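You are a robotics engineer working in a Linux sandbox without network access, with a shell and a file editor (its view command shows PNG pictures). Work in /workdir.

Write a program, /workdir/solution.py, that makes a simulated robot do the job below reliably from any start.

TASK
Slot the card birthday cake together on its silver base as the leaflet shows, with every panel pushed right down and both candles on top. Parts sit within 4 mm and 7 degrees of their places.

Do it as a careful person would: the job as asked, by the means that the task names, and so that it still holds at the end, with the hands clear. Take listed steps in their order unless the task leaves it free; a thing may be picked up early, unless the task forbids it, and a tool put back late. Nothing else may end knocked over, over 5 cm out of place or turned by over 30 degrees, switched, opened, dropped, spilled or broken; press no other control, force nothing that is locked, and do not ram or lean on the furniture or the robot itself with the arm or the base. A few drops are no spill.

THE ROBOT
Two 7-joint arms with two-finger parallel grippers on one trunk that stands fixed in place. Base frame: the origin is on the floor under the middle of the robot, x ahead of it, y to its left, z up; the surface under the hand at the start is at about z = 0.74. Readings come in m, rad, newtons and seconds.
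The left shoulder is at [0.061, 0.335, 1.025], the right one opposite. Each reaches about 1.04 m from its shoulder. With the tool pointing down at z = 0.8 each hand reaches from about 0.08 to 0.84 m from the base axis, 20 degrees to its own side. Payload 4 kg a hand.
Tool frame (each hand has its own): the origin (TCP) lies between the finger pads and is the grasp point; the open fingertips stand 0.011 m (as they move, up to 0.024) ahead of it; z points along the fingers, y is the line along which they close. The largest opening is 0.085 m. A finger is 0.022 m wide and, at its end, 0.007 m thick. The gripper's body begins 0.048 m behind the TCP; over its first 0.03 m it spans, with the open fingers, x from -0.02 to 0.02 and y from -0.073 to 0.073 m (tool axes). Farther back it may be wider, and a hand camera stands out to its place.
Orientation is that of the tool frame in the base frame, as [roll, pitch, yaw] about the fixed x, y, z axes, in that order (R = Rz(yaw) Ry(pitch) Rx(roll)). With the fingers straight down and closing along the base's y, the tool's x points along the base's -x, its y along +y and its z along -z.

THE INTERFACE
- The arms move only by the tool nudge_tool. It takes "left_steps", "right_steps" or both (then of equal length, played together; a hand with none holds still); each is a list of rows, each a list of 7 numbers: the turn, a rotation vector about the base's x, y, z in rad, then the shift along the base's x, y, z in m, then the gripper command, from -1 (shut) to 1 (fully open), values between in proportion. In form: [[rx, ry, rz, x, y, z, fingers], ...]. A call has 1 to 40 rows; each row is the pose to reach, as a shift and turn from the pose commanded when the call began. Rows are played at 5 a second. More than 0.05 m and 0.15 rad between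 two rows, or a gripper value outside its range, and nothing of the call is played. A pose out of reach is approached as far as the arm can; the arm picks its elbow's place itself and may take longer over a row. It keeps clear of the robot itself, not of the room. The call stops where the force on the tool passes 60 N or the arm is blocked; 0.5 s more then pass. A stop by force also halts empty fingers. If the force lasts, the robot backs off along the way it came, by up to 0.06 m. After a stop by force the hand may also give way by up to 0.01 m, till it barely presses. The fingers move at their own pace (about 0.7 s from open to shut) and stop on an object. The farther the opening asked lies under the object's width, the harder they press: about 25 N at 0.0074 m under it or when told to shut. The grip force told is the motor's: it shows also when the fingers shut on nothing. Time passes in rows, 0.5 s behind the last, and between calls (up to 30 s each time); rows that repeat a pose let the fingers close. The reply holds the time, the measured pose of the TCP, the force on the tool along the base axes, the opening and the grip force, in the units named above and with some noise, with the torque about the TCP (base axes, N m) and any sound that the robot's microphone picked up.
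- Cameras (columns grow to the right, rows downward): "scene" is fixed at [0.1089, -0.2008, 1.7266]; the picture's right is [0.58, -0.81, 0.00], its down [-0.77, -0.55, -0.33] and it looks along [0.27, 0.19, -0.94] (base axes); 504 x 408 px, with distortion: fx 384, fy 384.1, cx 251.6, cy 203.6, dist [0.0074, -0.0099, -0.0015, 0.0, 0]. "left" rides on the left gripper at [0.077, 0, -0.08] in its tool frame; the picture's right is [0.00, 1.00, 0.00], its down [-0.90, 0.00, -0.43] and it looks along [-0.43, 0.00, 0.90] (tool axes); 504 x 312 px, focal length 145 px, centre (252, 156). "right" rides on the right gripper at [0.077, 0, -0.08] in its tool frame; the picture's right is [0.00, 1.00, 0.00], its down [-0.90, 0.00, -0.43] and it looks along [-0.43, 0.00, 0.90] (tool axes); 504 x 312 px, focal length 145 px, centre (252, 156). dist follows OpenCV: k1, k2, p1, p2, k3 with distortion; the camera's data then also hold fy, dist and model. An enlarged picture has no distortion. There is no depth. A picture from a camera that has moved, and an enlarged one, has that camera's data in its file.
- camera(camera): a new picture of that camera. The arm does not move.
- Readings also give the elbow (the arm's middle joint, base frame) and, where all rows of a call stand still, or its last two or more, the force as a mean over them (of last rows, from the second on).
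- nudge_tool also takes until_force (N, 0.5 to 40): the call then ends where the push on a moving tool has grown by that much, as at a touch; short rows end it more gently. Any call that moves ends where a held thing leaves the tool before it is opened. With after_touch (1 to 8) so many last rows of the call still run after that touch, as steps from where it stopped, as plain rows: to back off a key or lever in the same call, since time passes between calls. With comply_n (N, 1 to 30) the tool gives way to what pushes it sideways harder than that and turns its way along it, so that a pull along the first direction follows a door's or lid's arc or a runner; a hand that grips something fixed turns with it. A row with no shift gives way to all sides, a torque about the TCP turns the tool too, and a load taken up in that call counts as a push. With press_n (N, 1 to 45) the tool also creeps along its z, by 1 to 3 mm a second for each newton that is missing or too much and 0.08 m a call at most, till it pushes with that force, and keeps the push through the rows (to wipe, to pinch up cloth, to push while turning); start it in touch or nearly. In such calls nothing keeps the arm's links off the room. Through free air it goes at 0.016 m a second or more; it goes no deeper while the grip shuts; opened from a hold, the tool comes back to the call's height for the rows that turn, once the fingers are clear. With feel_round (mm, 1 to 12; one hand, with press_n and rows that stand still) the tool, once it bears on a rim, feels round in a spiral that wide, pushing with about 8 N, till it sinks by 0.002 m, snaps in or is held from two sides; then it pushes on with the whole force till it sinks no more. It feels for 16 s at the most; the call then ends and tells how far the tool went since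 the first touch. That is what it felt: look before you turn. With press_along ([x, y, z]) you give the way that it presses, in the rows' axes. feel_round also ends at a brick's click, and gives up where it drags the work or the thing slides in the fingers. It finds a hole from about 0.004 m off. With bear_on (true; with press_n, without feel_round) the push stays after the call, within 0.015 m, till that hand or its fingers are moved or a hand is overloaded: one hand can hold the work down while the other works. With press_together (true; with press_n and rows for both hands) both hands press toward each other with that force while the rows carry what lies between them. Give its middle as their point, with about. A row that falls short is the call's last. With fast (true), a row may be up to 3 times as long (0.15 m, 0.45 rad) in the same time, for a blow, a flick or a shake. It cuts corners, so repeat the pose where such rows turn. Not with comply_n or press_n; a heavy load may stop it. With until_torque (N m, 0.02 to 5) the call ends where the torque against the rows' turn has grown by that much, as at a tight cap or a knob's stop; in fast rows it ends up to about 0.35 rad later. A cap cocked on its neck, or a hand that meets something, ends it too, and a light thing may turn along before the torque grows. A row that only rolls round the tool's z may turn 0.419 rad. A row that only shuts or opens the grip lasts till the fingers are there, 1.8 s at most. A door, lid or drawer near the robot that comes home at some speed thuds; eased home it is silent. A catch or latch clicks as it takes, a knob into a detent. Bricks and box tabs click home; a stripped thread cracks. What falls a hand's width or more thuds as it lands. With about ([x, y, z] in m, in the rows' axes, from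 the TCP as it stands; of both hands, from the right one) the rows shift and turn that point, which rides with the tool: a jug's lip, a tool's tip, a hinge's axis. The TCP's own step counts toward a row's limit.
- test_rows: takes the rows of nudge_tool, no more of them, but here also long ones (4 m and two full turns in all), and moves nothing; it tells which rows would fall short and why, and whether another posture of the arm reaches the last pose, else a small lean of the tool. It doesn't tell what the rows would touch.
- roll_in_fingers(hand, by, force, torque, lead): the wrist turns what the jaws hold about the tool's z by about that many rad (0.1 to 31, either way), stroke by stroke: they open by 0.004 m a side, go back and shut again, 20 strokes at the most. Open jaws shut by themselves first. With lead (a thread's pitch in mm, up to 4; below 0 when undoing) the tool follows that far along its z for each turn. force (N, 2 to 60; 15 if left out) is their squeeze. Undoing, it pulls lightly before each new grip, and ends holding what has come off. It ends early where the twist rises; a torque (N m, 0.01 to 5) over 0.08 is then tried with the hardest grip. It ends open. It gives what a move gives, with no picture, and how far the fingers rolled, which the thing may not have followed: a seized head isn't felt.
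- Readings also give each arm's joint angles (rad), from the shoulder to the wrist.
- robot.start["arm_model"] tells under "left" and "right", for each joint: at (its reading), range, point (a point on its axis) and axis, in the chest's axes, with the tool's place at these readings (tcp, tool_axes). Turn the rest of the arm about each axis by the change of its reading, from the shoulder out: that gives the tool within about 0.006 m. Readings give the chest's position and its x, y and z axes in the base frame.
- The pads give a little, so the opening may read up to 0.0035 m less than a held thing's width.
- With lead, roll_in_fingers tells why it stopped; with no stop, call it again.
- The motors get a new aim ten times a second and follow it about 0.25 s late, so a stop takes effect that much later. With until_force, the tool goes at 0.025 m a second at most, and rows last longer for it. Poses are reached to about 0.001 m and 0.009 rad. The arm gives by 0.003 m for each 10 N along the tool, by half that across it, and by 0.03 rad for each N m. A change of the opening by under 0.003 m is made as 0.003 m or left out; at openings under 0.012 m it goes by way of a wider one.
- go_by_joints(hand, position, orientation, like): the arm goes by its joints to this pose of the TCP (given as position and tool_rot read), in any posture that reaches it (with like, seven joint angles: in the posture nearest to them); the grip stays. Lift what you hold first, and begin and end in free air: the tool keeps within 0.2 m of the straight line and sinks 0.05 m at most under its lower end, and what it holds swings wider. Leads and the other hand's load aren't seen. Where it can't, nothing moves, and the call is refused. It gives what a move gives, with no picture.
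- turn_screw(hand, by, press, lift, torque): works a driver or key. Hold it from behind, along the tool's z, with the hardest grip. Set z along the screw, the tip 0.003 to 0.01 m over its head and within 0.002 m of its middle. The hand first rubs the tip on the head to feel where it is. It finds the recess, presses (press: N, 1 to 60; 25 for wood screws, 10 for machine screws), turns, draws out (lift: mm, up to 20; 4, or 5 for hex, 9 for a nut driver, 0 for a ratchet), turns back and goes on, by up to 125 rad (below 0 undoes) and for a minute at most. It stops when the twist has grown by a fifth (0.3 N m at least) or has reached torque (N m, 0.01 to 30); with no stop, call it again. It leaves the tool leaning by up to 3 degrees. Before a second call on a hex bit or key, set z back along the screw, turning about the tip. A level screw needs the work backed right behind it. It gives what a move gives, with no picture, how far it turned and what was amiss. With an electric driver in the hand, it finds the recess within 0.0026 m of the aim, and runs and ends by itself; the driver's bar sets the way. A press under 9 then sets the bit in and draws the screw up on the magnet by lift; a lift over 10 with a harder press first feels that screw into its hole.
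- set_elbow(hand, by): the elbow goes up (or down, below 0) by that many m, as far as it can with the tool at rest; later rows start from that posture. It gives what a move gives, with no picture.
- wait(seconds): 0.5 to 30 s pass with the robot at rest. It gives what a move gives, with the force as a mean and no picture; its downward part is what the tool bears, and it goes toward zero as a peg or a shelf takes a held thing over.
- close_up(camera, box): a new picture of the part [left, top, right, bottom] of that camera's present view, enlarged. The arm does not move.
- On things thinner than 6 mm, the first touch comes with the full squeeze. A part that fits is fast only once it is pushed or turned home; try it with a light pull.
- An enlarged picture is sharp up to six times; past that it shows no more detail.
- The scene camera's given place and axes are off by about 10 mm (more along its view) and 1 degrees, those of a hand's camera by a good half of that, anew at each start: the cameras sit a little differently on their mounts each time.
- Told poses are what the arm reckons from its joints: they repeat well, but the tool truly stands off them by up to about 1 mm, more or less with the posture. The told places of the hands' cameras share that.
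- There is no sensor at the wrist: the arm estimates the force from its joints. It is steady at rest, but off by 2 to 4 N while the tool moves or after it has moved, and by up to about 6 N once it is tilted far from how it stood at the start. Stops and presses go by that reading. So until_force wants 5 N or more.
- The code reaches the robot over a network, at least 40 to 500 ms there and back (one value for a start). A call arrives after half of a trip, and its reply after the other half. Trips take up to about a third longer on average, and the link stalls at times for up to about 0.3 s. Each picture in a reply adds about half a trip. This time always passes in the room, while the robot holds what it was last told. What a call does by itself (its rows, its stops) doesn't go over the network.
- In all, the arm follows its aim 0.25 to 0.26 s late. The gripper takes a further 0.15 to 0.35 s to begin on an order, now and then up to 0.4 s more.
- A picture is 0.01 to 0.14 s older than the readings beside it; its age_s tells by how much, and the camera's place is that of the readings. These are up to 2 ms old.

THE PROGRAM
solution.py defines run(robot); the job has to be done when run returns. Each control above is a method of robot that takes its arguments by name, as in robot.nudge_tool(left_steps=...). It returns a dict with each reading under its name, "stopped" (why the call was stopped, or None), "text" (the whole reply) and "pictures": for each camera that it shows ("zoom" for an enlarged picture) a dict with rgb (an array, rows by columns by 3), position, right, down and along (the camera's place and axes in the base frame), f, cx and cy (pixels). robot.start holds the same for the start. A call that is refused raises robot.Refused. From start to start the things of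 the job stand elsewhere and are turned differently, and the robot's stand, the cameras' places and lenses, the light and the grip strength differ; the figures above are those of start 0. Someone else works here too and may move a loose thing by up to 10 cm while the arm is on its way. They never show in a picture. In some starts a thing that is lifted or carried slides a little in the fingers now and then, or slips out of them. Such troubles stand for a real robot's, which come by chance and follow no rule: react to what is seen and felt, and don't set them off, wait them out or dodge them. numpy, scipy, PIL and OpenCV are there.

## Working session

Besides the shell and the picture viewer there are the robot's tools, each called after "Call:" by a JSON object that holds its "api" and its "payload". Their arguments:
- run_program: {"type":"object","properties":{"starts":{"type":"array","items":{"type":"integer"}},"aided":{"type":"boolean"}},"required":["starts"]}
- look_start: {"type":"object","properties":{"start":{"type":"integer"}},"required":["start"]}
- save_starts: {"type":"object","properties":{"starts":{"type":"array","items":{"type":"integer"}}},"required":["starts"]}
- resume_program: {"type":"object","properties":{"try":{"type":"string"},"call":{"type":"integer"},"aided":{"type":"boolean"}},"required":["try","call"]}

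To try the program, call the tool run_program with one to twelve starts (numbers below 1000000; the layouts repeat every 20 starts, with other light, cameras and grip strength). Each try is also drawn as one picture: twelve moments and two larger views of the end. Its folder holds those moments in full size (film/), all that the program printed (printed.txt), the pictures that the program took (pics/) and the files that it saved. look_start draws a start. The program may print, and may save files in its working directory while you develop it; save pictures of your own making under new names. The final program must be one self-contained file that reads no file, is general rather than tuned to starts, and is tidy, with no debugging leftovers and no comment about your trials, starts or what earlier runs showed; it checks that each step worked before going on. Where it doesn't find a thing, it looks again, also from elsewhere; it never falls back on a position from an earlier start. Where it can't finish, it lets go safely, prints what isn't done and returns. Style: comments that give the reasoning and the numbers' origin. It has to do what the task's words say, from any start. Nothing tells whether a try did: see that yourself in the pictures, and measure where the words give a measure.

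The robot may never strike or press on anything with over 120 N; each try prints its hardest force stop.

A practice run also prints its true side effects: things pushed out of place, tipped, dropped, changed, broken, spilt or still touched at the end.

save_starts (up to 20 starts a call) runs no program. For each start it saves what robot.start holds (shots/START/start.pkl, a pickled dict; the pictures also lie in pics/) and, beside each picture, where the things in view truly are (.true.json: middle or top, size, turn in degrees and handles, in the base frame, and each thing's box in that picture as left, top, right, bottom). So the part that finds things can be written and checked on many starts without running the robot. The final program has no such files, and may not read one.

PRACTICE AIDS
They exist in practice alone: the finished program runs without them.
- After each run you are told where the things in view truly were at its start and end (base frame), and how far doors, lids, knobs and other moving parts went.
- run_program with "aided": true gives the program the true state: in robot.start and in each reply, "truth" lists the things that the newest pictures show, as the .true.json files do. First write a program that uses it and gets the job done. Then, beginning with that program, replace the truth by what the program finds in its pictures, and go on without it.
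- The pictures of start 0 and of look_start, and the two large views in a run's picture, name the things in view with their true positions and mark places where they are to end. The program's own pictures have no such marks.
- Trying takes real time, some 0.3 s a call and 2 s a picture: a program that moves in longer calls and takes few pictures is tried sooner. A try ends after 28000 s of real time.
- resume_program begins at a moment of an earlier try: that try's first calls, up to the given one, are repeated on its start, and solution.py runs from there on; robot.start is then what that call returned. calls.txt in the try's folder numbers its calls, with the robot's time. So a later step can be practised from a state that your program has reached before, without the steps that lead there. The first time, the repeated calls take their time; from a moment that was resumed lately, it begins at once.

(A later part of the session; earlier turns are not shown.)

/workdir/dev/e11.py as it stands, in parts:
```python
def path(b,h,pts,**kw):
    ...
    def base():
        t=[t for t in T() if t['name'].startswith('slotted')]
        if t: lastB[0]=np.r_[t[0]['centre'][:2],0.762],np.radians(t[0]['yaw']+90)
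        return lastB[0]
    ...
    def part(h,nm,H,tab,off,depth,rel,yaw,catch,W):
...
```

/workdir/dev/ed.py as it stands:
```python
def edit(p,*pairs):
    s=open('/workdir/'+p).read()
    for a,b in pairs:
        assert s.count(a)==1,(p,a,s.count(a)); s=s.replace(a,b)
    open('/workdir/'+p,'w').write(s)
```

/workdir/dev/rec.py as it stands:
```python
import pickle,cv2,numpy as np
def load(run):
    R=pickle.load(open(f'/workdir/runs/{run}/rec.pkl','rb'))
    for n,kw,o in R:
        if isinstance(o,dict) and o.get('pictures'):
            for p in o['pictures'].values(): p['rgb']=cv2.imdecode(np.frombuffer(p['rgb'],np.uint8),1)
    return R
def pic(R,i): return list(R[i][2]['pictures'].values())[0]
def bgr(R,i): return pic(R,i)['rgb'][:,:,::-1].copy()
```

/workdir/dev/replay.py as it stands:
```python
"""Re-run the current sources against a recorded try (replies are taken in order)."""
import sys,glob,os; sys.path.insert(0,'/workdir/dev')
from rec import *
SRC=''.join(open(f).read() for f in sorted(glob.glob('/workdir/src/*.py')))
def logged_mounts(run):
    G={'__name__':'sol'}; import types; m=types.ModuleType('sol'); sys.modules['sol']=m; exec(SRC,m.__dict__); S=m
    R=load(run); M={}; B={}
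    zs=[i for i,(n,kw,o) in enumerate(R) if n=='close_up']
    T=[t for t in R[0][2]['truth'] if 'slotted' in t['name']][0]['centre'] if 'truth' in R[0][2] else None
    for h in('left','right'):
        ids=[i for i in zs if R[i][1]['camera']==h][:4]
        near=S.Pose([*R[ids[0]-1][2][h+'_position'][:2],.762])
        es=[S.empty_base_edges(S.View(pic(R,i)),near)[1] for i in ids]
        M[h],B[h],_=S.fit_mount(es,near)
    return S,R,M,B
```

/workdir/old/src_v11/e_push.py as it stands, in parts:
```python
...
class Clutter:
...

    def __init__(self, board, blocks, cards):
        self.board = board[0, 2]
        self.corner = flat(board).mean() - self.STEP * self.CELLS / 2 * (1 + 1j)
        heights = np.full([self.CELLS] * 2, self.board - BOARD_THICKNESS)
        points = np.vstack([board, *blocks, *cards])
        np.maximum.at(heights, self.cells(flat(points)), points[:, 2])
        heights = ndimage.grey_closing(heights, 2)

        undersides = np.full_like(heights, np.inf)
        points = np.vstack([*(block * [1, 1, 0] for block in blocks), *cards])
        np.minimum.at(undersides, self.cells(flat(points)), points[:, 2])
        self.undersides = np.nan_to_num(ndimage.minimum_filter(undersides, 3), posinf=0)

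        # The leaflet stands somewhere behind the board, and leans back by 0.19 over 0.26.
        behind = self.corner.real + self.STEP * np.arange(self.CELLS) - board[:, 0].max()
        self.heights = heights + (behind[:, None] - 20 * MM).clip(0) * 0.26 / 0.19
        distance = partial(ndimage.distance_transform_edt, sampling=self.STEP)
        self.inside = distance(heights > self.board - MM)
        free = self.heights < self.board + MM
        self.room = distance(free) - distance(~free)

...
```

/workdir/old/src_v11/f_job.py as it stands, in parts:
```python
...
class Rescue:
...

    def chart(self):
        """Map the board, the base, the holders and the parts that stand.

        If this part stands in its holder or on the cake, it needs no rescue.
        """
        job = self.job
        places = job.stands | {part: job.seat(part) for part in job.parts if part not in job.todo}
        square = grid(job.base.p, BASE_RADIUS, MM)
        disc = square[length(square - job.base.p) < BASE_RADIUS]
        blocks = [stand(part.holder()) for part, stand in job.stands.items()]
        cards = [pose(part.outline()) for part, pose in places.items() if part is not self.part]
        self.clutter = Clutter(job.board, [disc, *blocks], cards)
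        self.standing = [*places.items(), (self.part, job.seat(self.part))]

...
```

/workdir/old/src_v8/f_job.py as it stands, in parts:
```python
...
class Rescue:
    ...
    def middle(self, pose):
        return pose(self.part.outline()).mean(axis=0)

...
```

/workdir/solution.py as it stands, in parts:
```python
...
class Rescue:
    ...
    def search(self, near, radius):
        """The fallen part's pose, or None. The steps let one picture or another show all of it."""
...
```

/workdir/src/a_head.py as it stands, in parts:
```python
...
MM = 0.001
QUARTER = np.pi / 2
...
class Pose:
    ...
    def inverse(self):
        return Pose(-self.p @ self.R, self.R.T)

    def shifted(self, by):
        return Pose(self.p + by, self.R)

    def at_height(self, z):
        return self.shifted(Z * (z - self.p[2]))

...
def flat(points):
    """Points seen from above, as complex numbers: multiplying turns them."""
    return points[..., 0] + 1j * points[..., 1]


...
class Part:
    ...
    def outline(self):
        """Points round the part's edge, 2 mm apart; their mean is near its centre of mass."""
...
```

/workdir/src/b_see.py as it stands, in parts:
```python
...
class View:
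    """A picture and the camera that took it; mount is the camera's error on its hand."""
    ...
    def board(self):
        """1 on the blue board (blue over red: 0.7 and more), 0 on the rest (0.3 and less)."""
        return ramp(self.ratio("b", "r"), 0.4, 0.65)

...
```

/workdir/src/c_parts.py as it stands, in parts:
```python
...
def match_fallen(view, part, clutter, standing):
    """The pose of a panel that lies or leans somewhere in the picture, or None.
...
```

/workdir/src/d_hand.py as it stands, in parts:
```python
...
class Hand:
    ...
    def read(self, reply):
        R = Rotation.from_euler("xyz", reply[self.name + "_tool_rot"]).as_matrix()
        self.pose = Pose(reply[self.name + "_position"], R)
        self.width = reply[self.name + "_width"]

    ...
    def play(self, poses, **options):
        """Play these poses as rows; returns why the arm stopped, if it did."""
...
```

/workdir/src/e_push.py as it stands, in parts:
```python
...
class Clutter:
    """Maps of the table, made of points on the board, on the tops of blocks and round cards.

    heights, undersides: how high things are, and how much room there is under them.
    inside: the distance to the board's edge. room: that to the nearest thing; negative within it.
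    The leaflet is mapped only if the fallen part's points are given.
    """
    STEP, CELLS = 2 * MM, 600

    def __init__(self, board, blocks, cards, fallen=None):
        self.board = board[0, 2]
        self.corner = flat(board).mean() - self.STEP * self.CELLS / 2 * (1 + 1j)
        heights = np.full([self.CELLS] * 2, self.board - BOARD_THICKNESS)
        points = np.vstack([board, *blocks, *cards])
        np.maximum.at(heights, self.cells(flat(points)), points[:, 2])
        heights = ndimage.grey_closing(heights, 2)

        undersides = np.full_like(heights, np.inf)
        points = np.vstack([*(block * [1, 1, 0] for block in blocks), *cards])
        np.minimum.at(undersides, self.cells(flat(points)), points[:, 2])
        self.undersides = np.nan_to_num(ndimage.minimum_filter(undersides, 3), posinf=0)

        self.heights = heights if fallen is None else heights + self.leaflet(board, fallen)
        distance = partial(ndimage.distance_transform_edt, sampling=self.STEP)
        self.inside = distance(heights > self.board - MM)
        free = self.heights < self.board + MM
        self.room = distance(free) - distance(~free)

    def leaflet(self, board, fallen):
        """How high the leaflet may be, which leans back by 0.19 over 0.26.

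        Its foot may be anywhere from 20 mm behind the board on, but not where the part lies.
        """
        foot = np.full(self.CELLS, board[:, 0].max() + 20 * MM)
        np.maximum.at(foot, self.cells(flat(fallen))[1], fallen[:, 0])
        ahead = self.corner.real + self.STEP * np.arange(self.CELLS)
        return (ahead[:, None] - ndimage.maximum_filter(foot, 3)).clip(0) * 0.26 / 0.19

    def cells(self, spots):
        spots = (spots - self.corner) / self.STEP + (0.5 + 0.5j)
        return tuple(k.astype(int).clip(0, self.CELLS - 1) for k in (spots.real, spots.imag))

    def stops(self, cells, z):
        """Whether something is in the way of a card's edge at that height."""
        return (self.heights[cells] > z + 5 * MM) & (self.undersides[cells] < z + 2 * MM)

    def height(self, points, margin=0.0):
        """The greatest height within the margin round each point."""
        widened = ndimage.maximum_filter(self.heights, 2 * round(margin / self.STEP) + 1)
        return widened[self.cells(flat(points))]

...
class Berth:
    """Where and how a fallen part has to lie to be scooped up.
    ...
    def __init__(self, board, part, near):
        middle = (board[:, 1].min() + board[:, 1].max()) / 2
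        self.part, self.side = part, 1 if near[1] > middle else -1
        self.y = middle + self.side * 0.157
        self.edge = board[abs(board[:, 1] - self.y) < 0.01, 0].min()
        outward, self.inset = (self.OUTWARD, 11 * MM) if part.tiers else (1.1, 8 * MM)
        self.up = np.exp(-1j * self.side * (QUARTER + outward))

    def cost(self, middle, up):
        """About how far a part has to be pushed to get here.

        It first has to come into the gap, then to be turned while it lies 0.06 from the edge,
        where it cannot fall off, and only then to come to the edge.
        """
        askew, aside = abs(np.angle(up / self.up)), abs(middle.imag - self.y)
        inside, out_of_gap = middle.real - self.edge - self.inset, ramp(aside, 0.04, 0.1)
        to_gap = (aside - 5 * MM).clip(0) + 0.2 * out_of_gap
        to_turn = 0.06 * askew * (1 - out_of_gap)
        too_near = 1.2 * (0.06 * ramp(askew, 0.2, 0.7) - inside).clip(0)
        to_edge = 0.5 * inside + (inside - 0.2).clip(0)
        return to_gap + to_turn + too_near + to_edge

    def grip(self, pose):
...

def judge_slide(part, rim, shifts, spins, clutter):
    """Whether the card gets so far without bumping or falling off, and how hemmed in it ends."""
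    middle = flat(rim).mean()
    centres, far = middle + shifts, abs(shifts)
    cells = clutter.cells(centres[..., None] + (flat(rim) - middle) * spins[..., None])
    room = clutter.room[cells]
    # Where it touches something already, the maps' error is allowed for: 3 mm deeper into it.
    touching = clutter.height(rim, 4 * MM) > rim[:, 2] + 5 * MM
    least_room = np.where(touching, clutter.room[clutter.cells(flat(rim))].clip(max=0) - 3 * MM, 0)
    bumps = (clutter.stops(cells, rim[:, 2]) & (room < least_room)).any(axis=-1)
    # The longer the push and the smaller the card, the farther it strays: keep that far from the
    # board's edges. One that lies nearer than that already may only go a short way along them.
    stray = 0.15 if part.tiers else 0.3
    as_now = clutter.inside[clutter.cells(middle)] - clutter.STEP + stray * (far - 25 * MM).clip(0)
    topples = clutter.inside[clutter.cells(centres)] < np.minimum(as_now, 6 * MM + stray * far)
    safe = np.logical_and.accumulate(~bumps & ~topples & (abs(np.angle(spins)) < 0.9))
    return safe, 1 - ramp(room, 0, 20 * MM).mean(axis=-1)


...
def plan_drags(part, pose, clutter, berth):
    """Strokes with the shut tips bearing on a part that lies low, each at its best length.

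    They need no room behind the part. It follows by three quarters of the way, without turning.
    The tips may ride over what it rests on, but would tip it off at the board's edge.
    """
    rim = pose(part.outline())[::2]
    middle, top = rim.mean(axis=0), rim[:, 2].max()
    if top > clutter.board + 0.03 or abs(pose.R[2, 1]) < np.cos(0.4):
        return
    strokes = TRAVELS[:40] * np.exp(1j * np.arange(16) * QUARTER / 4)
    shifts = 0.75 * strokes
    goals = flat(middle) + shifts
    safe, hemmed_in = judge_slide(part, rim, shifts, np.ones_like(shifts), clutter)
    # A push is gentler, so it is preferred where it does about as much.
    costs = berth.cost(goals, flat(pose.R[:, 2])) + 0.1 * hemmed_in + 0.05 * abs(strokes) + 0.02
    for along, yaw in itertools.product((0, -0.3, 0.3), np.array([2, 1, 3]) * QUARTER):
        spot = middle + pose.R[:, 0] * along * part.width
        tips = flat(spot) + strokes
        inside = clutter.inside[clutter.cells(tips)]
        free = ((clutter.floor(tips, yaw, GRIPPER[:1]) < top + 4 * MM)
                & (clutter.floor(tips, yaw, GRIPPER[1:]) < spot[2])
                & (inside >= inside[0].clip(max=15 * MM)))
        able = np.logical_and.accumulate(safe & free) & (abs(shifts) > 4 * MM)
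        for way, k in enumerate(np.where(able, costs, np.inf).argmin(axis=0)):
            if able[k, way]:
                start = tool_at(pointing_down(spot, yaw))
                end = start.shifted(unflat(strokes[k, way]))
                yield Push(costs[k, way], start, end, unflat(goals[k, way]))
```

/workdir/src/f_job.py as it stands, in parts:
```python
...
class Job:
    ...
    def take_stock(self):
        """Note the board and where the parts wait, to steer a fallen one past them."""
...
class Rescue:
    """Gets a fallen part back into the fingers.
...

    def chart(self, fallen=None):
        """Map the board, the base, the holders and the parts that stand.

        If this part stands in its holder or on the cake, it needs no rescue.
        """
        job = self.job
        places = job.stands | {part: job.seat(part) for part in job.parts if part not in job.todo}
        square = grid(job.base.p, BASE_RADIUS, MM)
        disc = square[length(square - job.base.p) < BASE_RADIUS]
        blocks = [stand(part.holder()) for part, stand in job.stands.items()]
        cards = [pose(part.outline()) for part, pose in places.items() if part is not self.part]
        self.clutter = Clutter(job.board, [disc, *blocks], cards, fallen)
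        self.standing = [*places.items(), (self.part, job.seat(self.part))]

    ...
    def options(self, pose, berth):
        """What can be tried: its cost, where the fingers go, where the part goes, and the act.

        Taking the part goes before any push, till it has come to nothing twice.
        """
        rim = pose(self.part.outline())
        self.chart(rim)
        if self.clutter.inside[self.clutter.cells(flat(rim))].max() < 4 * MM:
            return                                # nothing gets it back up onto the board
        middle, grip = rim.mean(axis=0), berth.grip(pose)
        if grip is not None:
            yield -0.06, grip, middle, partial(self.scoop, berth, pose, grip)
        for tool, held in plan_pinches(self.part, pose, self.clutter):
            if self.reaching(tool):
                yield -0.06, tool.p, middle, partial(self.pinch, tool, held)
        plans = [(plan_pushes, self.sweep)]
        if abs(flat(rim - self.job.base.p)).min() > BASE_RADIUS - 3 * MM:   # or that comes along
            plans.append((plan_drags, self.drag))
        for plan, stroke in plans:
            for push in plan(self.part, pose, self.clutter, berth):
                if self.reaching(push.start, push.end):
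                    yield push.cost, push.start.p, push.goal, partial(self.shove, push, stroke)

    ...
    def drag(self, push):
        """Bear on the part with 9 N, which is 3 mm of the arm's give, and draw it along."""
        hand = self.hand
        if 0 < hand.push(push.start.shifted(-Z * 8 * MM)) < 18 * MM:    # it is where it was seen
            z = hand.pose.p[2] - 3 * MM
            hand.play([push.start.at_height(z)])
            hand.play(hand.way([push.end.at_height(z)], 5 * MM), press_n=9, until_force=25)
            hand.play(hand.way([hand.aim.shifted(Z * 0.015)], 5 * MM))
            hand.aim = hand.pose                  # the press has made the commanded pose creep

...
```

Call:
{"api": "run_program", "payload": {"starts": [408,400,404], "aided": true}}

```text
start 408: the program ran to its end; ended at 1960 s after 840 calls; force stops 0; side effects: none; picture: runs/070_start408/film.png
truly, at the start (base frame, m): low pink card panel middle [0.428, 0.305, 0.771], turned -90.0 degrees; medium pink card panel middle [0.597, 0.305, 0.785], turned -90.0 degrees; tall pink card panel middle [0.653, 0.305, 0.798], turned -90.0 degrees; medium pink card panel middle [0.541, 0.305, 0.785], turned -90.0 degrees; low pink card panel middle [0.484, 0.305, 0.771], turned -90.0 degrees; low cream card panel middle [0.484, -0.275, 0.767], turned -90.0 degrees; medium cream card panel middle [0.54, -0.275, 0.781], turned -90.0 degrees; tall cream card panel middle [0.652, -0.275, 0.794], turned -90.0 degrees; medium cream card panel middle [0.596, -0.275, 0.781], turned -90.0 degrees; low cream card panel middle [0.428, -0.275, 0.767], turned -90.0 degrees; card candle middle [0.425, 0.055, 0.777], turned -90.0 degrees; card candle middle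 [0.425, -0.025, 0.777], turned -90.0 degrees; slotted silver base middle [0.565, 0.015, 0.756], turned -90.0 degrees; blue project board middle [0.54, 0.015, 0.751], turned -90.0 degrees; birthday cake leaflet middle [0.817, 0.012, 0.873], turned -90.0 degrees
truly, at the end (base frame, m): low pink card panel middle [0.428, 0.305, 0.771], turned -90.0 degrees; medium pink card panel middle [0.596, 0.305, 0.785], turned -90.0 degrees; tall pink card panel middle [0.562, 0.009, 0.802], turned 93.0 degrees; medium pink card panel middle [0.54, 0.305, 0.785], turned -90.0 degrees; low pink card panel middle [0.484, 0.305, 0.771], turned -90.0 degrees; low cream card panel middle [0.484, -0.275, 0.767], turned -90.0 degrees; medium cream card panel middle [0.54, -0.275, 0.781], turned -90.0 degrees; tall cream card panel middle [0.522, -0.14, 0.794], turned 0.0 degrees; medium cream card panel middle [0.596, -0.275, 0.781], turned -90.0 degrees; low cream card panel middle [0.428, -0.275, 0.767], turned -90.0 degrees; card candle middle [0.425, 0.055, 0.777], turned -90.0 degrees; card candle middle [0.425, -0.025, 0.777], turned -90.0 degrees; birthday cake leaflet middle [0.832, -0.061, 0.873], turned -84.0 degrees; slotted silver base middle [0.56, 0.009, 0.756], turned -87.0 degrees; blue project board middle [0.54, 0.015, 0.751], turned -90.0 degrees
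The cake is built.

start 400: the program ran to its end; ended at 2628 s after 1035 calls; force stops 0; side effects: none; picture: runs/070_start400/film.png
truly, at the start (base frame, m): low pink card panel middle [0.378, 0.255, 0.771], turned -90.0 degrees; medium pink card panel middle [0.547, 0.255, 0.785], turned -90.0 degrees; tall pink card panel middle [0.603, 0.255, 0.798], turned -90.0 degrees; medium pink card panel middle [0.491, 0.255, 0.785], turned -90.0 degrees; low pink card panel middle [0.434, 0.255, 0.771], turned -90.0 degrees; low cream card panel middle [0.434, -0.325, 0.767], turned -90.0 degrees; medium cream card panel middle [0.49, -0.325, 0.781], turned -90.0 degrees; tall cream card panel middle [0.602, -0.325, 0.794], turned -90.0 degrees; medium cream card panel middle [0.546, -0.325, 0.781], turned -90.0 degrees; low cream card panel middle [0.378, -0.325, 0.767], turned -90.0 degrees; card candle middle [0.375, 0.005, 0.777], turned -90.0 degrees; card candle middle [0.375, -0.075, 0.777], turned -90.0 degrees; slotted silver base middle [0.515, -0.035, 0.756], turned -90.0 degrees; blue project board middle [0.49, -0.035, 0.751], turned -90.0 degrees; birthday cake leaflet middle [0.793, -0.01, 0.873], turned -95.0 degrees
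truly, at the end (base frame, m): low pink card panel middle [0.352, 0.25, 0.771], turned -88.0 degrees; medium pink card panel middle [0.52, 0.255, 0.785], turned -88.0 degrees; tall pink card panel middle [0.341, 0.112, 0.751], turned 168.0 degrees; medium pink card panel middle [0.464, 0.254, 0.785], turned -88.0 degrees; low pink card panel middle [0.408, 0.252, 0.771], turned -88.0 degrees; low cream card panel middle [0.428, -0.328, 0.767], turned -88.0 degrees; medium cream card panel middle [0.484, -0.326, 0.781], turned -88.0 degrees; tall cream card panel middle [0.342, -0.189, 0.751], turned 12.0 degrees; medium cream card panel middle [0.54, -0.324, 0.781], turned -88.0 degrees; low cream card panel middle [0.372, -0.33, 0.767], turned -88.0 degrees; card candle middle [0.358, 0.0, 0.777], turned -88.0 degrees; card candle middle [0.36, -0.08, 0.777], turned -88.0 degrees; slotted silver base middle [0.499, -0.035, 0.756], turned -88.0 degrees; blue project board middle [0.474, -0.036, 0.751], turned -88.0 degrees; birthday cake leaflet middle [0.792, 0.026, 0.873], turned -100.0 degrees
pink the fallen tall pink panel could not be picked up
The cake is not finished: the fallen tall cream panel could not be picked up.
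Not put in: tall cream panel, medium pink panel, medium pink panel, low pink panel, low pink panel, medium cream panel, medium cream panel, low cream panel, low cream panel, candle, candle

start 404: the program ran to its end; ended at 2057 s after 1011 calls; force stops 0; side effects: none; picture: runs/070_start404/film.png
truly, at the start (base frame, m): low pink card panel middle [0.278, 0.355, 0.771], turned -90.0 degrees; medium pink card panel middle [0.447, 0.355, 0.785], turned -90.0 degrees; tall pink card panel middle [0.503, 0.355, 0.798], turned -90.0 degrees; medium pink card panel middle [0.391, 0.355, 0.785], turned -90.0 degrees; low pink card panel middle [0.334, 0.355, 0.771], turned -90.0 degrees; low cream card panel middle [0.334, -0.225, 0.767], turned -90.0 degrees; medium cream card panel middle [0.39, -0.225, 0.781], turned -90.0 degrees; tall cream card panel middle [0.502, -0.225, 0.794], turned -90.0 degrees; medium cream card panel middle [0.446, -0.225, 0.781], turned -90.0 degrees; low cream card panel middle [0.278, -0.225, 0.767], turned -90.0 degrees; card candle middle [0.275, 0.105, 0.777], turned -90.0 degrees; card candle middle [0.275, 0.025, 0.777], turned -90.0 degrees; slotted silver base middle [0.415, 0.065, 0.756], turned -90.0 degrees; blue project board middle [0.39, 0.065, 0.751], turned -90.0 degrees; birthday cake leaflet middle [0.684, 0.133, 0.873], turned -90.0 degrees
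truly, at the end (base frame, m): low pink card panel middle [0.272, 0.36, 0.771], turned -92.0 degrees; medium pink card panel middle [0.44, 0.354, 0.785], turned -92.0 degrees; tall pink card panel middle [0.399, 0.066, 0.801], turned 88.0 degrees; medium pink card panel middle [0.384, 0.356, 0.785], turned -92.0 degrees; low pink card panel middle [0.328, 0.358, 0.771], turned -92.0 degrees; low cream card panel middle [0.308, -0.221, 0.767], turned -92.0 degrees; medium cream card panel middle [0.364, -0.223, 0.781], turned -92.0 degrees; tall cream card panel middle [0.53, -0.227, 0.751], turned -91.0 degrees; medium cream card panel middle [0.42, -0.225, 0.781], turned -92.0 degrees; low cream card panel middle [0.252, -0.22, 0.767], turned -92.0 degrees; card candle middle [0.26, 0.11, 0.777], turned -92.0 degrees; card candle middle [0.257, 0.03, 0.777], turned -92.0 degrees; slotted silver base middle [0.399, 0.066, 0.756], turned -92.0 degrees; birthday cake leaflet middle [0.684, 0.133, 0.873], turned -90.0 degrees; blue project board middle [0.374, 0.066, 0.751], turned -92.0 degrees
The cake is not finished: the tall cream panel was not found.
Not put in: tall cream panel, medium pink panel, medium pink panel, low pink panel, low pink panel, medium cream panel, medium cream panel, low cream panel, low cream panel, candle, candle
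```

```bash
cd /workdir; cp old/final_run058_059.py solution.py; for r in 408 400 404; do echo "== $r"; python - $r <<'P'
import sys,re,pickle
r=sys.argv[1]; R=pickle.load(open(f'runs/070_start{r}/rec.pkl','rb'))
def tr(i,name):
    for k in range(i,0,-1):
        o=R[k][2]
        if isinstance(o,dict):
            t=[t for t in o.get('truth',[]) if name in t['name']]
            if t: return '%d,%d'%(t[0]['centre'][0]*1e3,t[0]['centre'][1]*1e3)
n=0;none=0
for l in open(f'runs/070_start{r}/log.txt'):
    m=re.search(r'#(\d+) ',l)
    if 'FORCED' in l: print('\n',l.strip()); n=0
    elif 'match_fallen None' in l: none+=1
    elif 'match_fallen at' in l:
        n+=1
        if n<=14: print(('(%d none) '%none if none else '')+re.sub(r'\.0\b','',re.search(r'at (.*?) tyaw',l+' tyaw').group(1)).replace(', ',','),'B',tr(int(m.group(1)),'board'),'L',tr(int(m.group(1)),'leaflet'))
        none=0
    elif ' shove ' in l and n<=13: print('   ',re.sub(r'\.0\b','',l.split(' shove ')[1].strip()).replace(', ',',').replace('floor ','')[:70],end=' => ')
    elif re.search(r'TROUBLE|scoop|add ',l) and 'forced' not in l: print('  ',n,l.strip()[:90]) if ('scoop False' not in l) else 0
P
done 2>&1 | cut -c1-170
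```

```text
== 408

 87.2 FORCED DROP #44 [10.0, 0.0, 30.0]
[712,305,751] up -0 tilt 98 err [-0.5,0.6,1.4] B 540,15 L 817,12
    left sweep [691,400,750] -> [688,386] True goal [712,300] cost 642 => [714,301,751] up 1 tilt 98 err [0.2,0.8,2.1] B 540,15 L 817,12
    left sweep [707,395,750] -> [703,382] True goal [713,296] cost 639 => [714,296,751] up 2 tilt 98 err [-0.1,0.2,2] B 540,15 L 817,12
    left sweep [710,390,750] -> [708,378] True goal [714,292] cost 636 => [714,296,751] up 2 tilt 98 err [-0.5,0,2.2] B 540,15 L 817,12
    left sweep [695,388,750] -> [695,376] True goal [714,292] cost 637 => [715,292,751] up 3 tilt 98 err [-0.2,0.4,1.9] B 540,15 L 817,12
    left sweep [710,386,750] -> [708,374] True goal [715,288] cost 633 => [716,291,750] up 3 tilt 98 err [-0.4,1,1.5] B 540,15 L 817,12
    left drag [716,291,750] -> [701,285] False goal [705,286] cost 633 => [713,289,751] up 3 tilt 98 err [-0.4,0.2,2] B 540,15 L 817,12
    left sweep [691,383,750] -> [688,369] True goal [713,284] cost 628 => [714,285,751] up 4 tilt 98 err [-0.2,0.6,2] B 540,15 L 817,12
    left sweep [707,379,750] -> [704,367] True goal [714,281] cost 626 => [714,283,751] up 4 tilt 98 err [0,0.8,2.1] B 540,15 L 817,12
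    left sweep [690,377,750] -> [687,363] True goal [715,279] cost 625 => [716,279,751] up 5 tilt 98 err [-0.4,0.7,1.8] B 540,15 L 817,12
    left sweep [707,373,750] -> [705,361] True goal [716,275] cost 621 => [716,278,751] up 5 tilt 98 err [0.4,0.1,1.8] B 540,15 L 817,12
    left sweep [689,370,750] -> [687,356] True goal [716,273] cost 621 => [716,273,750] up 5 tilt 98 err [0.3,0.8,1.5] B 540,15 L 817,12
    left sweep [706,367,750] -> [704,355] True goal [716,269] cost 611 => [716,271,751] up 5 tilt 98 err [-0.5,-0.2,1.9] B 540,15 L 817,10
    left sweep [687,364,750] -> [685,351] True goal [717,267] cost 607 => [716,267,751] up 5 tilt 98 err [0,0.2,1.8] B 540,15 L 819,6
   62 1539.6 #633 scoop True left width 2.4
   62 1548.4 TROUBLE #637 it slipped out of the fingers
   73 1827.1 #756 scoop True left width 2.4
   73 1862.4 #779 add tall pink panel None (137.3s)
   73 1889.6 TROUBLE #793 it slipped out of the fingers
   73 1941.5 #0 add cream
== 400

 88.6 FORCED DROP #44 [4.0, 0.0, 18.0]
[658,254,752] up 0 tilt 100 err [0.9,-1.7,1.5] B 490,-35 L 793,-10
    left drag [658,254,752] -> [586,254] False goal [604,254] cost 561 => [635,257,752] up 1 tilt 100 err [0.7,-1.8,2] B 477,-36 L 793,-10
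   2 142.1 TROUBLE #66 the left hand did not get there: out of reach
[632,257,752] up 2 tilt 100 err [0.5,-1,2.2] B 475,-36 L 793,-10
    left drag [631,301,752] -> [590,284] False goal [601,244] cost 552 => [629,256,752] up 2 tilt 100 err [0.1,-1.3,2.4] B 474,-36 L 793,-10
    left drag [631,212,752] -> [598,198] False goal [605,246] cost 552 => [634,240,752] up -16 tilt 98 err [0.2,-1.3,1.9] B 474,-36 L 793,-10
    left sweep [635,167,750] -> [592,193] True goal [619,251] cost 571 => [646,231,750] up -39 tilt 96 err [-0.1,-1.1,1.7] B 474,-36 L 793,-10
    left sweep [621,169,750] -> [609,179] True goal [643,234] cost 596 => [647,229,751] up -45 tilt 94 err [-0.2,-1,2.2] B 474,-36 L 793,-10
    left sweep [615,170,750] -> [601,184] True goal [643,233] cost 593 => [648,217,750] up -57 tilt 94 err [0.6,-1.5,2.1] B 474,-36 L 793,-10
    left sweep [653,286,750] -> [657,273] True goal [649,213] cost 564 => [648,217,750] up -57 tilt 94 err [0.5,-1.6,1.7] B 474,-36 L 793,-10
    left sweep [629,280,750] -> [634,267] True goal [650,212] cost 565 => [649,214,750] up -58 tilt 94 err [-0.2,-1.9,1.9] B 474,-36 L 793,-10
    left sweep [659,285,750] -> [663,271] True goal [649,210] cost 552 => [649,214,750] up -58 tilt 94 err [-0.4,-1.9,1.7] B 474,-36 L 793,-10
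    left sweep [631,278,750] -> [635,264] True goal [650,209] cost 553 => [651,209,750] up -60 tilt 94 err [-0.2,-1.2,1.4] B 474,-36 L 793,-10
    left sweep [639,274,750] -> [643,261] True goal [652,203] cost 531 => [651,209,750] up -60 tilt 92 err [-0.2,-1,1.8] B 474,-36 L 793,-10
    left sweep [655,279,750] -> [659,261] True goal [651,205] cost 539 => [651,209,750] up -60 tilt 94 err [-0,-1.1,1.4] B 474,-36 L 793,-10
   43 1055.6 TROUBLE #429 the fallen tall pink panel could not be picked up

 1083.5 FORCED DROP #444 [11.0, 0.0, 13.0]
[643,-321,753] up 3 tilt 90 err [0.3,-0.1,2.1] B 474,-36 L 793,-10
    right sweep [661,-390,750] -> [660,-378] True goal [643,-316] cost 609 => [643,-317,753] up 4 tilt 90 err [-0.3,-0.2,2] B 474,-36 L 793,-10
    right sweep [643,-412,750] -> [639,-398] True goal [642,-312] cost 603 => [642,-312,753] up 4 tilt 90 err [0.4,-0.8,1.9] B 474,-36 L 793,-10
    right sweep [661,-381,750] -> [660,-369] True goal [642,-308] cost 600 => [642,-309,753] up 4 tilt 90 err [-0.2,-1,2.1] B 474,-36 L 793,-10
    right sweep [643,-403,750] -> [638,-390] True goal [641,-304] cost 594 => [642,-305,753] up 4 tilt 90 err [-0.4,-0.4,1.9] B 474,-36 L 793,-10
    right sweep [641,-400,750] -> [637,-386] True goal [641,-301] cost 592 => [641,-300,753] up 3 tilt 90 err [-0.2,-0,1.8] B 474,-36 L 793,-10
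    right sweep [662,-369,750] -> [662,-357] True goal [640,-297] cost 585 => [641,-297,753] up 4 tilt 90 err [-0,-0.7,1.9] B 474,-36 L 793,-10
    right sweep [640,-392,750] -> [636,-378] True goal [640,-293] cost 582 => [641,-292,753] up 3 tilt 90 err [-0.2,-0.8,2] B 474,-36 L 793,-10
    right sweep [659,-361,750] -> [658,-349] True goal [640,-288] cost 567 => [640,-289,753] up 4 tilt 90 err [0.4,-1,2.1] B 474,-36 L 793,-10
    right sweep [640,-383,750] -> [636,-370] True goal [640,-284] cost 557 => [640,-284,753] up 3 tilt 90 err [0.2,-1,2.1] B 474,-36 L 793,-10
    right sweep [640,-379,750] -> [635,-366] True goal [639,-279] cost 542 => [640,-280,753] up 3 tilt 90 err [0,-0.5,1.9] B 474,-36 L 793,-10
    right sweep [639,-375,750] -> [635,-361] True goal [639,-275] cost 530 => [640,-275,753] up 3 tilt 90 err [0.1,-0.7,2] B 474,-36 L 793,-10
    right sweep [638,-370,750] -> [634,-357] True goal [639,-270] cost 516 => [640,-271,753] up 2 tilt 90 err [-0.2,-0.7,2] B 474,-36 L 793,-10
    right sweep [637,-366,750] -> [633,-352] True goal [639,-266] cost 505 => [640,-266,753] up 2 tilt 90 err [-0,-0.1,1.9] B 474,-36 L 793,-10
   66 2621.5 TROUBLE #1033 the fallen tall cream panel could not be picked up
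== 404

 87.7 FORCED DROP #44 [4.0, 0.0, 25.0]
[535,353,759] up -11 tilt 104 err [-0.2,0.1,2.7] B 390,65 L 684,133
    left drag [535,353,759] -> [493,311] False goal [504,321] cost 536 => [507,326,766] up -11 tilt 88 err [0.2,0.2,3.3] B 390,65 L 684,133
    left sweep [534,394,754] -> [541,262] False goal [480,226] cost 223 => [477,255,759] up -43 tilt 94 err [-0.5,-0.2,1.9] B 390,65 L 684,133
    left sweep [538,260,751] -> [505,198] True goal [435,213] cost 125 => [461,239,753] up -57 tilt 90 err [-0.4,0.2,2.3] B 390,65 L 684,133
    left sweep [519,230,751] -> [438,178] True goal [381,217] cost 77 => (2 none) [436,227,753] up -69 tilt 90 err [-1,0.2,2.1] B 390,65 L 684,133
    left sweep [512,229,751] -> [375,212] True goal [312,229] cost 60 => (2 none) [407,222,753] up -73 tilt 90 err [-0.6,-0.2,2.3] B 390,65 L 684,133
    left sweep [479,224,751] -> [347,184] True goal [287,209] cost 39 => (2 none) [353,213,753] up -83 tilt 90 err [-1.3,-0.4,2.3] B 390,65 L 684,133
    left sweep [425,202,751] -> [308,189] True goal [250,219] cost 13 => [275,217,753] up -100 tilt 90 err [-0.4,-0.2,2.4] B 390,65 L 684,133
    left sweep [341,194,751] -> [300,201] True goal [242,225] cost 2 => [242,227,753] up -106 tilt 90 err [-1.5,-0.3,2.3] B 390,65 L 684,133
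   9 337.3 #155 scoop True left width 2.4
   9 377.0 #180 add tall pink panel None (22.0s)

 406.6 FORCED DROP #195 [5.0, 0.0, 27.0]
[552,-225,753] up -0 tilt 100 err [0.7,-0.2,3] B 390,65 L 684,133
   1 438.6 TROUBLE #207 the right hand did not get there: out of reach
(2 none) [522,-228,753] up -2 tilt 90 err [0.3,0.5,2.4] B 374,66 L 684,133
    right sweep [545,-300,751] -> [536,-261] True goal [511,-199] cost 528 =>    2 515.4 TROUBLE #254 it is out of sight
   2 1029.4 TROUBLE #509 the tall cream panel was not found
   2 1533.8 TROUBLE #758 the tall cream panel was not found
   2 2051.4 TROUBLE #1009 the tall cream panel was not found
```

```bash
cd /workdir; grep -n -A12 "out of sight" runs/070_start404/log.txt | head -5; grep "match_fallen" runs/070_start404/log.txt | sed -n 15,30p | cut -c1-100; cat > dev/t54.py <<'EOF'
import sys,re; sys.path.insert(0,'/workdir/dev')
from replay import *
def rebuild(run):
    """A Job as it stood after take_stock."""
    S,R,M,B=logged_mounts(run)
    class Rb: start=R[0][2]; Refused=Exception
    job=S.Job(Rb); lev=np.mean([B[h].p[2] for h in B])
    for h in job.hands: h.mount=h.camera.inverse()*h.camera.shifted(S.Z*(B[h.name].p[2]-lev))*M[h.name]
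    job.base=B['right'].at_height(lev)
    zs=[i for i,(n,kw,o) in enumerate(R) if n=='close_up'][8:10]
    H={h.name:h for h in job.hands}
    V=lambda i:S.View(pic(R,i),H[R[i][1]['camera']].mount)
    it=iter(zs); job.overview=lambda hand:V(next(it)); job.take_stock()
    return S,R,job,V
if __name__=='__main__':
    S,R,job,V=rebuild('070_start404')
    ids=[int(x) for x in re.findall(r'#(\d+) match_fallen',open('runs/070_start404/log.txt').read()) if 205<int(x)<240]
    print(ids)
    cv2.imwrite('view/v404.png',np.vstack([np.hstack([cv2.resize(bgr(R,i),(420,340)) for i in ids[k:k+3]]) for k in (0,3)]))
EOF
python dev/t54.py
```

```text
267: 515.4 TROUBLE #254 it is out of sight
268- 516.5 #255 swing None 
269- 516.5 #255 unwind left off [-0.5, -0.4, -0.4] q [-0.061, 0.513, 0.379, 1.145, -0.187, 1.513, 0.405] 
270- 518.0 #256 swing None 
271- 518.0 #256 unwind right off [-0.5, 0.4, -0.1] q [0.991, 0.447, 0.419, 1.487, -0.188, 1.244, -0.552] 
 310.4 #148 match_fallen at [242.0, 227.0, 753.0] up -106 tilt 90 err [-1.5, -0.3, 2.3] tyaw 164.0 t
 418.1 #200 match_fallen at [552.0, -225.0, 753.0] up -0 tilt 100 err [0.7, -0.2, 3.0] tyaw -90.0 tt
 440.5 #209 match_fallen None 
 442.4 #211 match_fallen None 
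 444.8 #213 match_fallen at [522.0, -228.0, 753.0] up -2 tilt 90 err [0.3, 0.5, 2.4] tyaw -92.0 ttil
 472.8 #226 match_fallen None 
 474.9 #228 match_fallen None 
 477.5 #230 match_fallen None 
 479.6 #232 match_fallen None 
 483.3 #234 match_fallen None 
 487.2 #236 match_fallen None 
 491.6 #238 match_fallen None 
 495.6 #240 match_fallen None 
 498.3 #242 match_fallen None 
 500.4 #244 match_fallen None 
 505.2 #246 match_fallen None 
[209, 211, 213, 226, 228, 230, 232, 234, 236, 238]
```

View /workdir/view/v404.png

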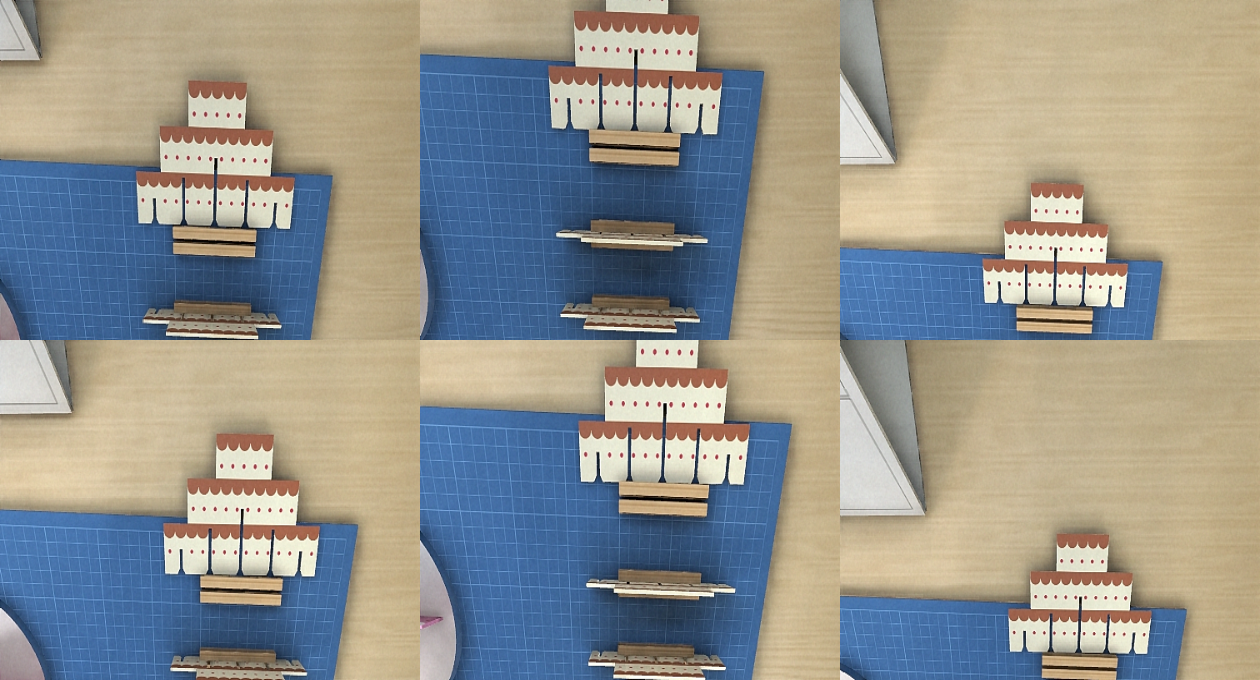

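```bash
cd /workdir; cp -r src old/src_v12; PYTHONPATH=dev python - <<'EOF'
from ed import edit
edit('src/e_push.py',
("""    The leaflet is mapped only if the fallen part's points are given.
""",""),
("def __init__(self, board, blocks, cards, fallen=None):","def __init__(self, board, blocks, cards):"),
("""        self.heights = heights if fallen is None else heights + self.leaflet(board, fallen)
""","""        # The leaflet stands somewhere behind the board, and leans back by 0.19 over 0.26.
        behind = self.corner.real + self.STEP * np.arange(self.CELLS) - board[:, 0].max()
        self.heights = heights + (behind[:, None] - 20 * MM).clip(0) * 0.26 / 0.19
"""),
("""    def leaflet(self, board, fallen):
        \"\"\"How high the leaflet may be, which leans back by 0.19 over 0.26.

        Its foot may be anywhere from 20 mm behind the board on, but not where the part lies.
        \"\"\"
        foot = np.full(self.CELLS, board[:, 0].max() + 20 * MM)
        np.maximum.at(foot, self.cells(flat(fallen))[1], fallen[:, 0])
        ahead = self.corner.real + self.STEP * np.arange(self.CELLS)
        return (ahead[:, None] - ndimage.maximum_filter(foot, 3)).clip(0) * 0.26 / 0.19

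""",""),
("""    def stops(self, cells, z):
        \"\"\"Whether something is in the way of a card's edge at that height.\"\"\"
        return (self.heights[cells] > z + 5 * MM) & (self.undersides[cells] < z + 2 * MM)
""","""    def stops(self, cells, z, climb):
        \"\"\"Whether something is in the way of a card's edge at that height that can rise so far.\"\"\"
        return (self.heights[cells] > z + climb) & (self.undersides[cells] < z + 2 * MM)
"""),
("def judge_slide(part, rim, shifts, spins, clutter):","def judge_slide(part, rim, shifts, spins, clutter, climb=5 * MM):"),
("touching = clutter.height(rim, 4 * MM) > rim[:, 2] + 5 * MM","touching = clutter.height(rim, 4 * MM) > rim[:, 2] + climb"),
("clutter.stops(cells, rim[:, 2]) &","clutter.stops(cells, rim[:, 2], climb) &"),
("""        self.edge = board[abs(board[:, 1] - self.y) < 0.01, 0].min()
""","""        across = board[abs(board[:, 1] - self.y) < 0.01, 0]
        self.edge, self.far_edge = across.min(), across.max()
"""),
("""        It first has to come into the gap, then to be turned while it lies 0.06 from the edge,
        where it cannot fall off, and only then to come to the edge.
""","""        Most of all it has to come away from the far edge and the leaflet. Next it has to come
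        into the gap, then to be turned while it lies 0.06 from the near edge, where it cannot
        fall off, and only then to come to that edge.
"""),
("""        return to_gap + to_turn + too_near + to_edge
""","""        too_far = 6 * (middle.real + self.part.height / 2 - self.far_edge).clip(0)
        return too_far + to_gap + to_turn + too_near + to_edge
"""),
("""    They need no room behind the part. It follows by three quarters of the way, without turning.
    The tips may ride over what it rests on, but would tip it off at the board's edge.
""","""    They need no room behind the part. It follows by up to three quarters of the way, without
    turning. It gets over a holder only if its highest edge is above that already; else it would
    shove the loose board. At the board's edge the tips would tip it off.
"""),
("""    middle, top = rim.mean(axis=0), rim[:, 2].max()
""","""    top = rim[:, 2].max()
"""),
("""    goals = flat(middle) + shifts
    safe, hemmed_in = judge_slide(part, rim, shifts, np.ones_like(shifts), clutter)
""","""    goals = flat(rim).mean() + shifts
    safe, hemmed_in = judge_slide(part, rim, shifts, np.ones_like(shifts), clutter,
                                  climb=(top - rim[:, 2]).clip(max=5 * MM))
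"""),
("""    for along, yaw in itertools.product((0, -0.3, 0.3), np.array([2, 1, 3]) * QUARTER):
        spot = middle + pose.R[:, 0] * along * part.width
""","""    shares = np.array([[0, 0, 0.4], [0, 0, 0.2], [-0.3, 0, 0.2], [0.3, 0, 0.2]])
    spots = pose(shares * [part.width, 0, part.height])
    for spot, yaw in itertools.product(spots, np.array([2, 1, 3]) * QUARTER):
"""),
("(abs(shifts) > 4 * MM)\n        for way","(abs(shifts) > 10 * MM)\n        for way"))
edit('src/f_job.py',
("def chart(self, fallen=None):","def chart(self):"),
("[disc, *blocks], cards, fallen)","[disc, *blocks], cards)"),
("        self.chart(rim)\n",""),
("Bear on the part with 9 N, which is 3 mm of the arm's give, and draw it along.","Bear on the part with 7 N, which is 2 mm of the arm's give, and draw it along."),
("z = hand.pose.p[2] - 3 * MM\n            hand.play([push","z = hand.pose.p[2] - 2 * MM\n            hand.play([push"),
("press_n=9, until_force=25","press_n=7, until_force=20"))
EOF
cat > dev/t55.py <<'EOF'
import sys,re,time; sys.path.insert(0,'/workdir/dev')
from t54 import *
run,k=sys.argv[1],int(sys.argv[2]); want=[int(x) for x in sys.argv[3:]]
S,R,job,V=rebuild(run); part=job.parts[k]
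if k: job.todo=job.parts[k:]+job.parts[1:k]
ids=[int(x) for x in re.findall(r'#(\d+) match_fallen at',open(f'runs/{run}/log.txt').read())]
res=S.Rescue(job,part)
for i in [min(ids,key=lambda j:abs(j-w)) for w in want]:
    pose=S.match_fallen(V(i),part,res.clutter,res.standing)
    if not pose: print(run,i,'NONE'); continue
    t=time.time(); m=part.middle(pose); berth=S.Berth(job.board,part,m); O=sorted(res.options(pose,berth),key=lambda o:o[0])
    print(run,i,np.round((m-job.base.p)*1e3),'up %.0f tilt %.0f top %.1f'%(np.degrees(np.angle(S.flat(pose.R[:,2]))),np.degrees(np.arccos(pose.R[2,2])),pose(part.outline())[:,2].max()*1e3),'now %.0f'%(1e3*berth.cost(S.flat(m),S.flat(pose.R[:,2]))),'%.1fs'%(time.time()-t))
    for name in ('sweep','drag'):
        o=[o for o in O if len(o[3].args)==2 and getattr(o[3].args[1],'__name__','')==name][:1]
        for c,spot,goal,act in o: print('    ',name,'cost %.0f'%(c*1e3),'from',np.round((spot-m)[:2]*1e3),'moves',np.round((goal-m)[:2]*1e3),'yaw %.0f'%np.degrees(act.args[0].start.yaw))
EOF
(python dev/t55.py 065_start408 0 47 60 80 99 207 > /tmp/a1 2>&1 & python dev/t55.py 070_start408 0 47 120 300 400 > /tmp/a2 2>&1 & python dev/t55.py 070_start400 0 47 > /tmp/a3 2>&1 &  python dev/t55.py 070_start404 5 200 > /tmp/a4 2>&1 & python dev/t55.py 070_start404 0 47 60 80 100 120 135 > /tmp/a5 2>&1 & wait); cat /tmp/a[1-5]; nproc
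```

```text
065_start408 47 [135. 292.  -7.] up -0 tilt 104 top 766.0 now 864 3.9s
     sweep cost 662 from [13. 70.] moves [ -8. -91.] yaw 90
     drag cost 563 from [-16.   0.] moves [-47.  -0.] yaw -0
065_start408 60 [140. 260. -11.] up 0 tilt 100 top 759.0 now 876 2.7s
     sweep cost 840 from [-9. 93.] moves [  1. -38.] yaw -90
     drag cost 855 from [1. 0.] moves [ -0. -37.] yaw -90
065_start408 80 [141. 189. -11.] up 3 tilt 100 top 759.3 now 718 1.8s
     sweep cost 726 from [-5. 94.] moves [ -1. -29.] yaw 78
     drag cost 581 from [1. 0.] moves [-22. -54.] yaw -90
065_start408 99 [139. 161. -10.] up 7 tilt 100 top 760.2 now 677 2.0s
     sweep cost 468 from [ 7. 85.] moves [-49.  -8.] yaw -69
     drag cost 323 from [1. 0.] moves [-58.  -0.] yaw -90
065_start408 207 [145. 156. -11.] up 3 tilt 98 top 757.7 now 722 1.8s
     sweep cost 763 from [-5. 94.] moves [-0. -4.] yaw 78
     drag cost 325 from [1. 0.] moves [-58.  -0.] yaw -90
070_start408 49 [147. 288. -11.] up -0 tilt 98 top 757.2 now 954 3.8s
     sweep cost 957 from [-4. 95.] moves [ -2. -35.] yaw 75
     drag cost 956 from [ 1. -0.] moves [ -7. -18.] yaw -90
070_start408 122 [150. 267. -11.] up 4 tilt 98 top 757.3 now 952 3.0s
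     sweep cost 970 from [-8. 93.] moves [  0. -21.] yaw 80
     drag cost 926 from [-16.  -1.] moves [ -9. -21.] yaw -90
070_start408 298 [135. 213.  -9.] up 3 tilt 88 top 755.6 now 721 2.3s
     sweep cost 666 from [11. 71.] moves [ -2. -45.] yaw -87
     drag cost 720 from [1. 0.] moves [  0. -38.] yaw -90
070_start408 401 [136. 197.  -9.] up 2 tilt 88 top 755.4 now 693 2.0s
     sweep cost 672 from [ 8. 70.] moves [ -2. -45.] yaw -88
     drag cost 705 from [1. 0.] moves [ -5. -11.] yaw -90
070_start400 49 [144. 290. -11.] up 0 tilt 100 top 759.0 now 926 3.6s
     sweep cost 924 from [-2. 94.] moves [ -2. -38.] yaw 76
     drag cost 954 from [1. 0.] moves [ -0. -37.] yaw -90
070_start404 200 [ 137. -291.   -9.] up -0 tilt 100 top 760.1 now 869 3.6s
     sweep cost 543 from [ 13. -70.] moves [-16. 125.] yaw 90
     drag cost 859 from [-1.  0.] moves [-0. 51.] yaw -90
070_start404 49 [121. 288.  -4.] up -11 tilt 104 top 771.2 now 754 3.5s
     sweep cost 284 from [26. 66.] moves [ -36. -123.] yaw 79
     drag cost 536 from [ 1. -0.] moves [-32. -32.] yaw -0
070_start404 59 [ 92. 261.   3.] up -11 tilt 88 top 768.0 now 511 2.2s
     sweep cost 223 from [28. 68.] moves [ -26. -100.] yaw -87
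     drag cost 400 from [ 1. -0.] moves [  0. -58.] yaw -0
070_start404 83 [ 46. 174.  -9.] up -57 tilt 90 top 753.3 now 188 2.2s
     sweep cost 77 from [58. -9.] moves [-79. -22.] yaw 33
     drag cost 160 from [ 1. -1.] moves [-54. -22.] yaw -0
070_start404 97 [ 21. 161. -10.] up -69 tilt 90 top 753.7 now 133 1.5s
     sweep cost 60 from [76.  2.] moves [-124.    3.] yaw 7
     drag cost 130 from [ 1. -1.] moves [-58.   0.] yaw -0
070_start404 126 [-62. 148.  -9.] up -83 tilt 90 top 753.4 now 79 1.5s
     sweep cost 13 from [ 72. -11.] moves [-103.    6.] yaw 7
     drag cost 74 from [ 0. -1.] moves [-58.   0.] yaw -0
070_start404 138 [-140.  152.   -9.] up -100 tilt 90 top 753.6 now 19 1.5s
     sweep cost 2 from [ 67. -24.] moves [-33.   8.] yaw -10
     drag cost 25 from [47.  8.] moves [-33.  -0.] yaw -0
2
```

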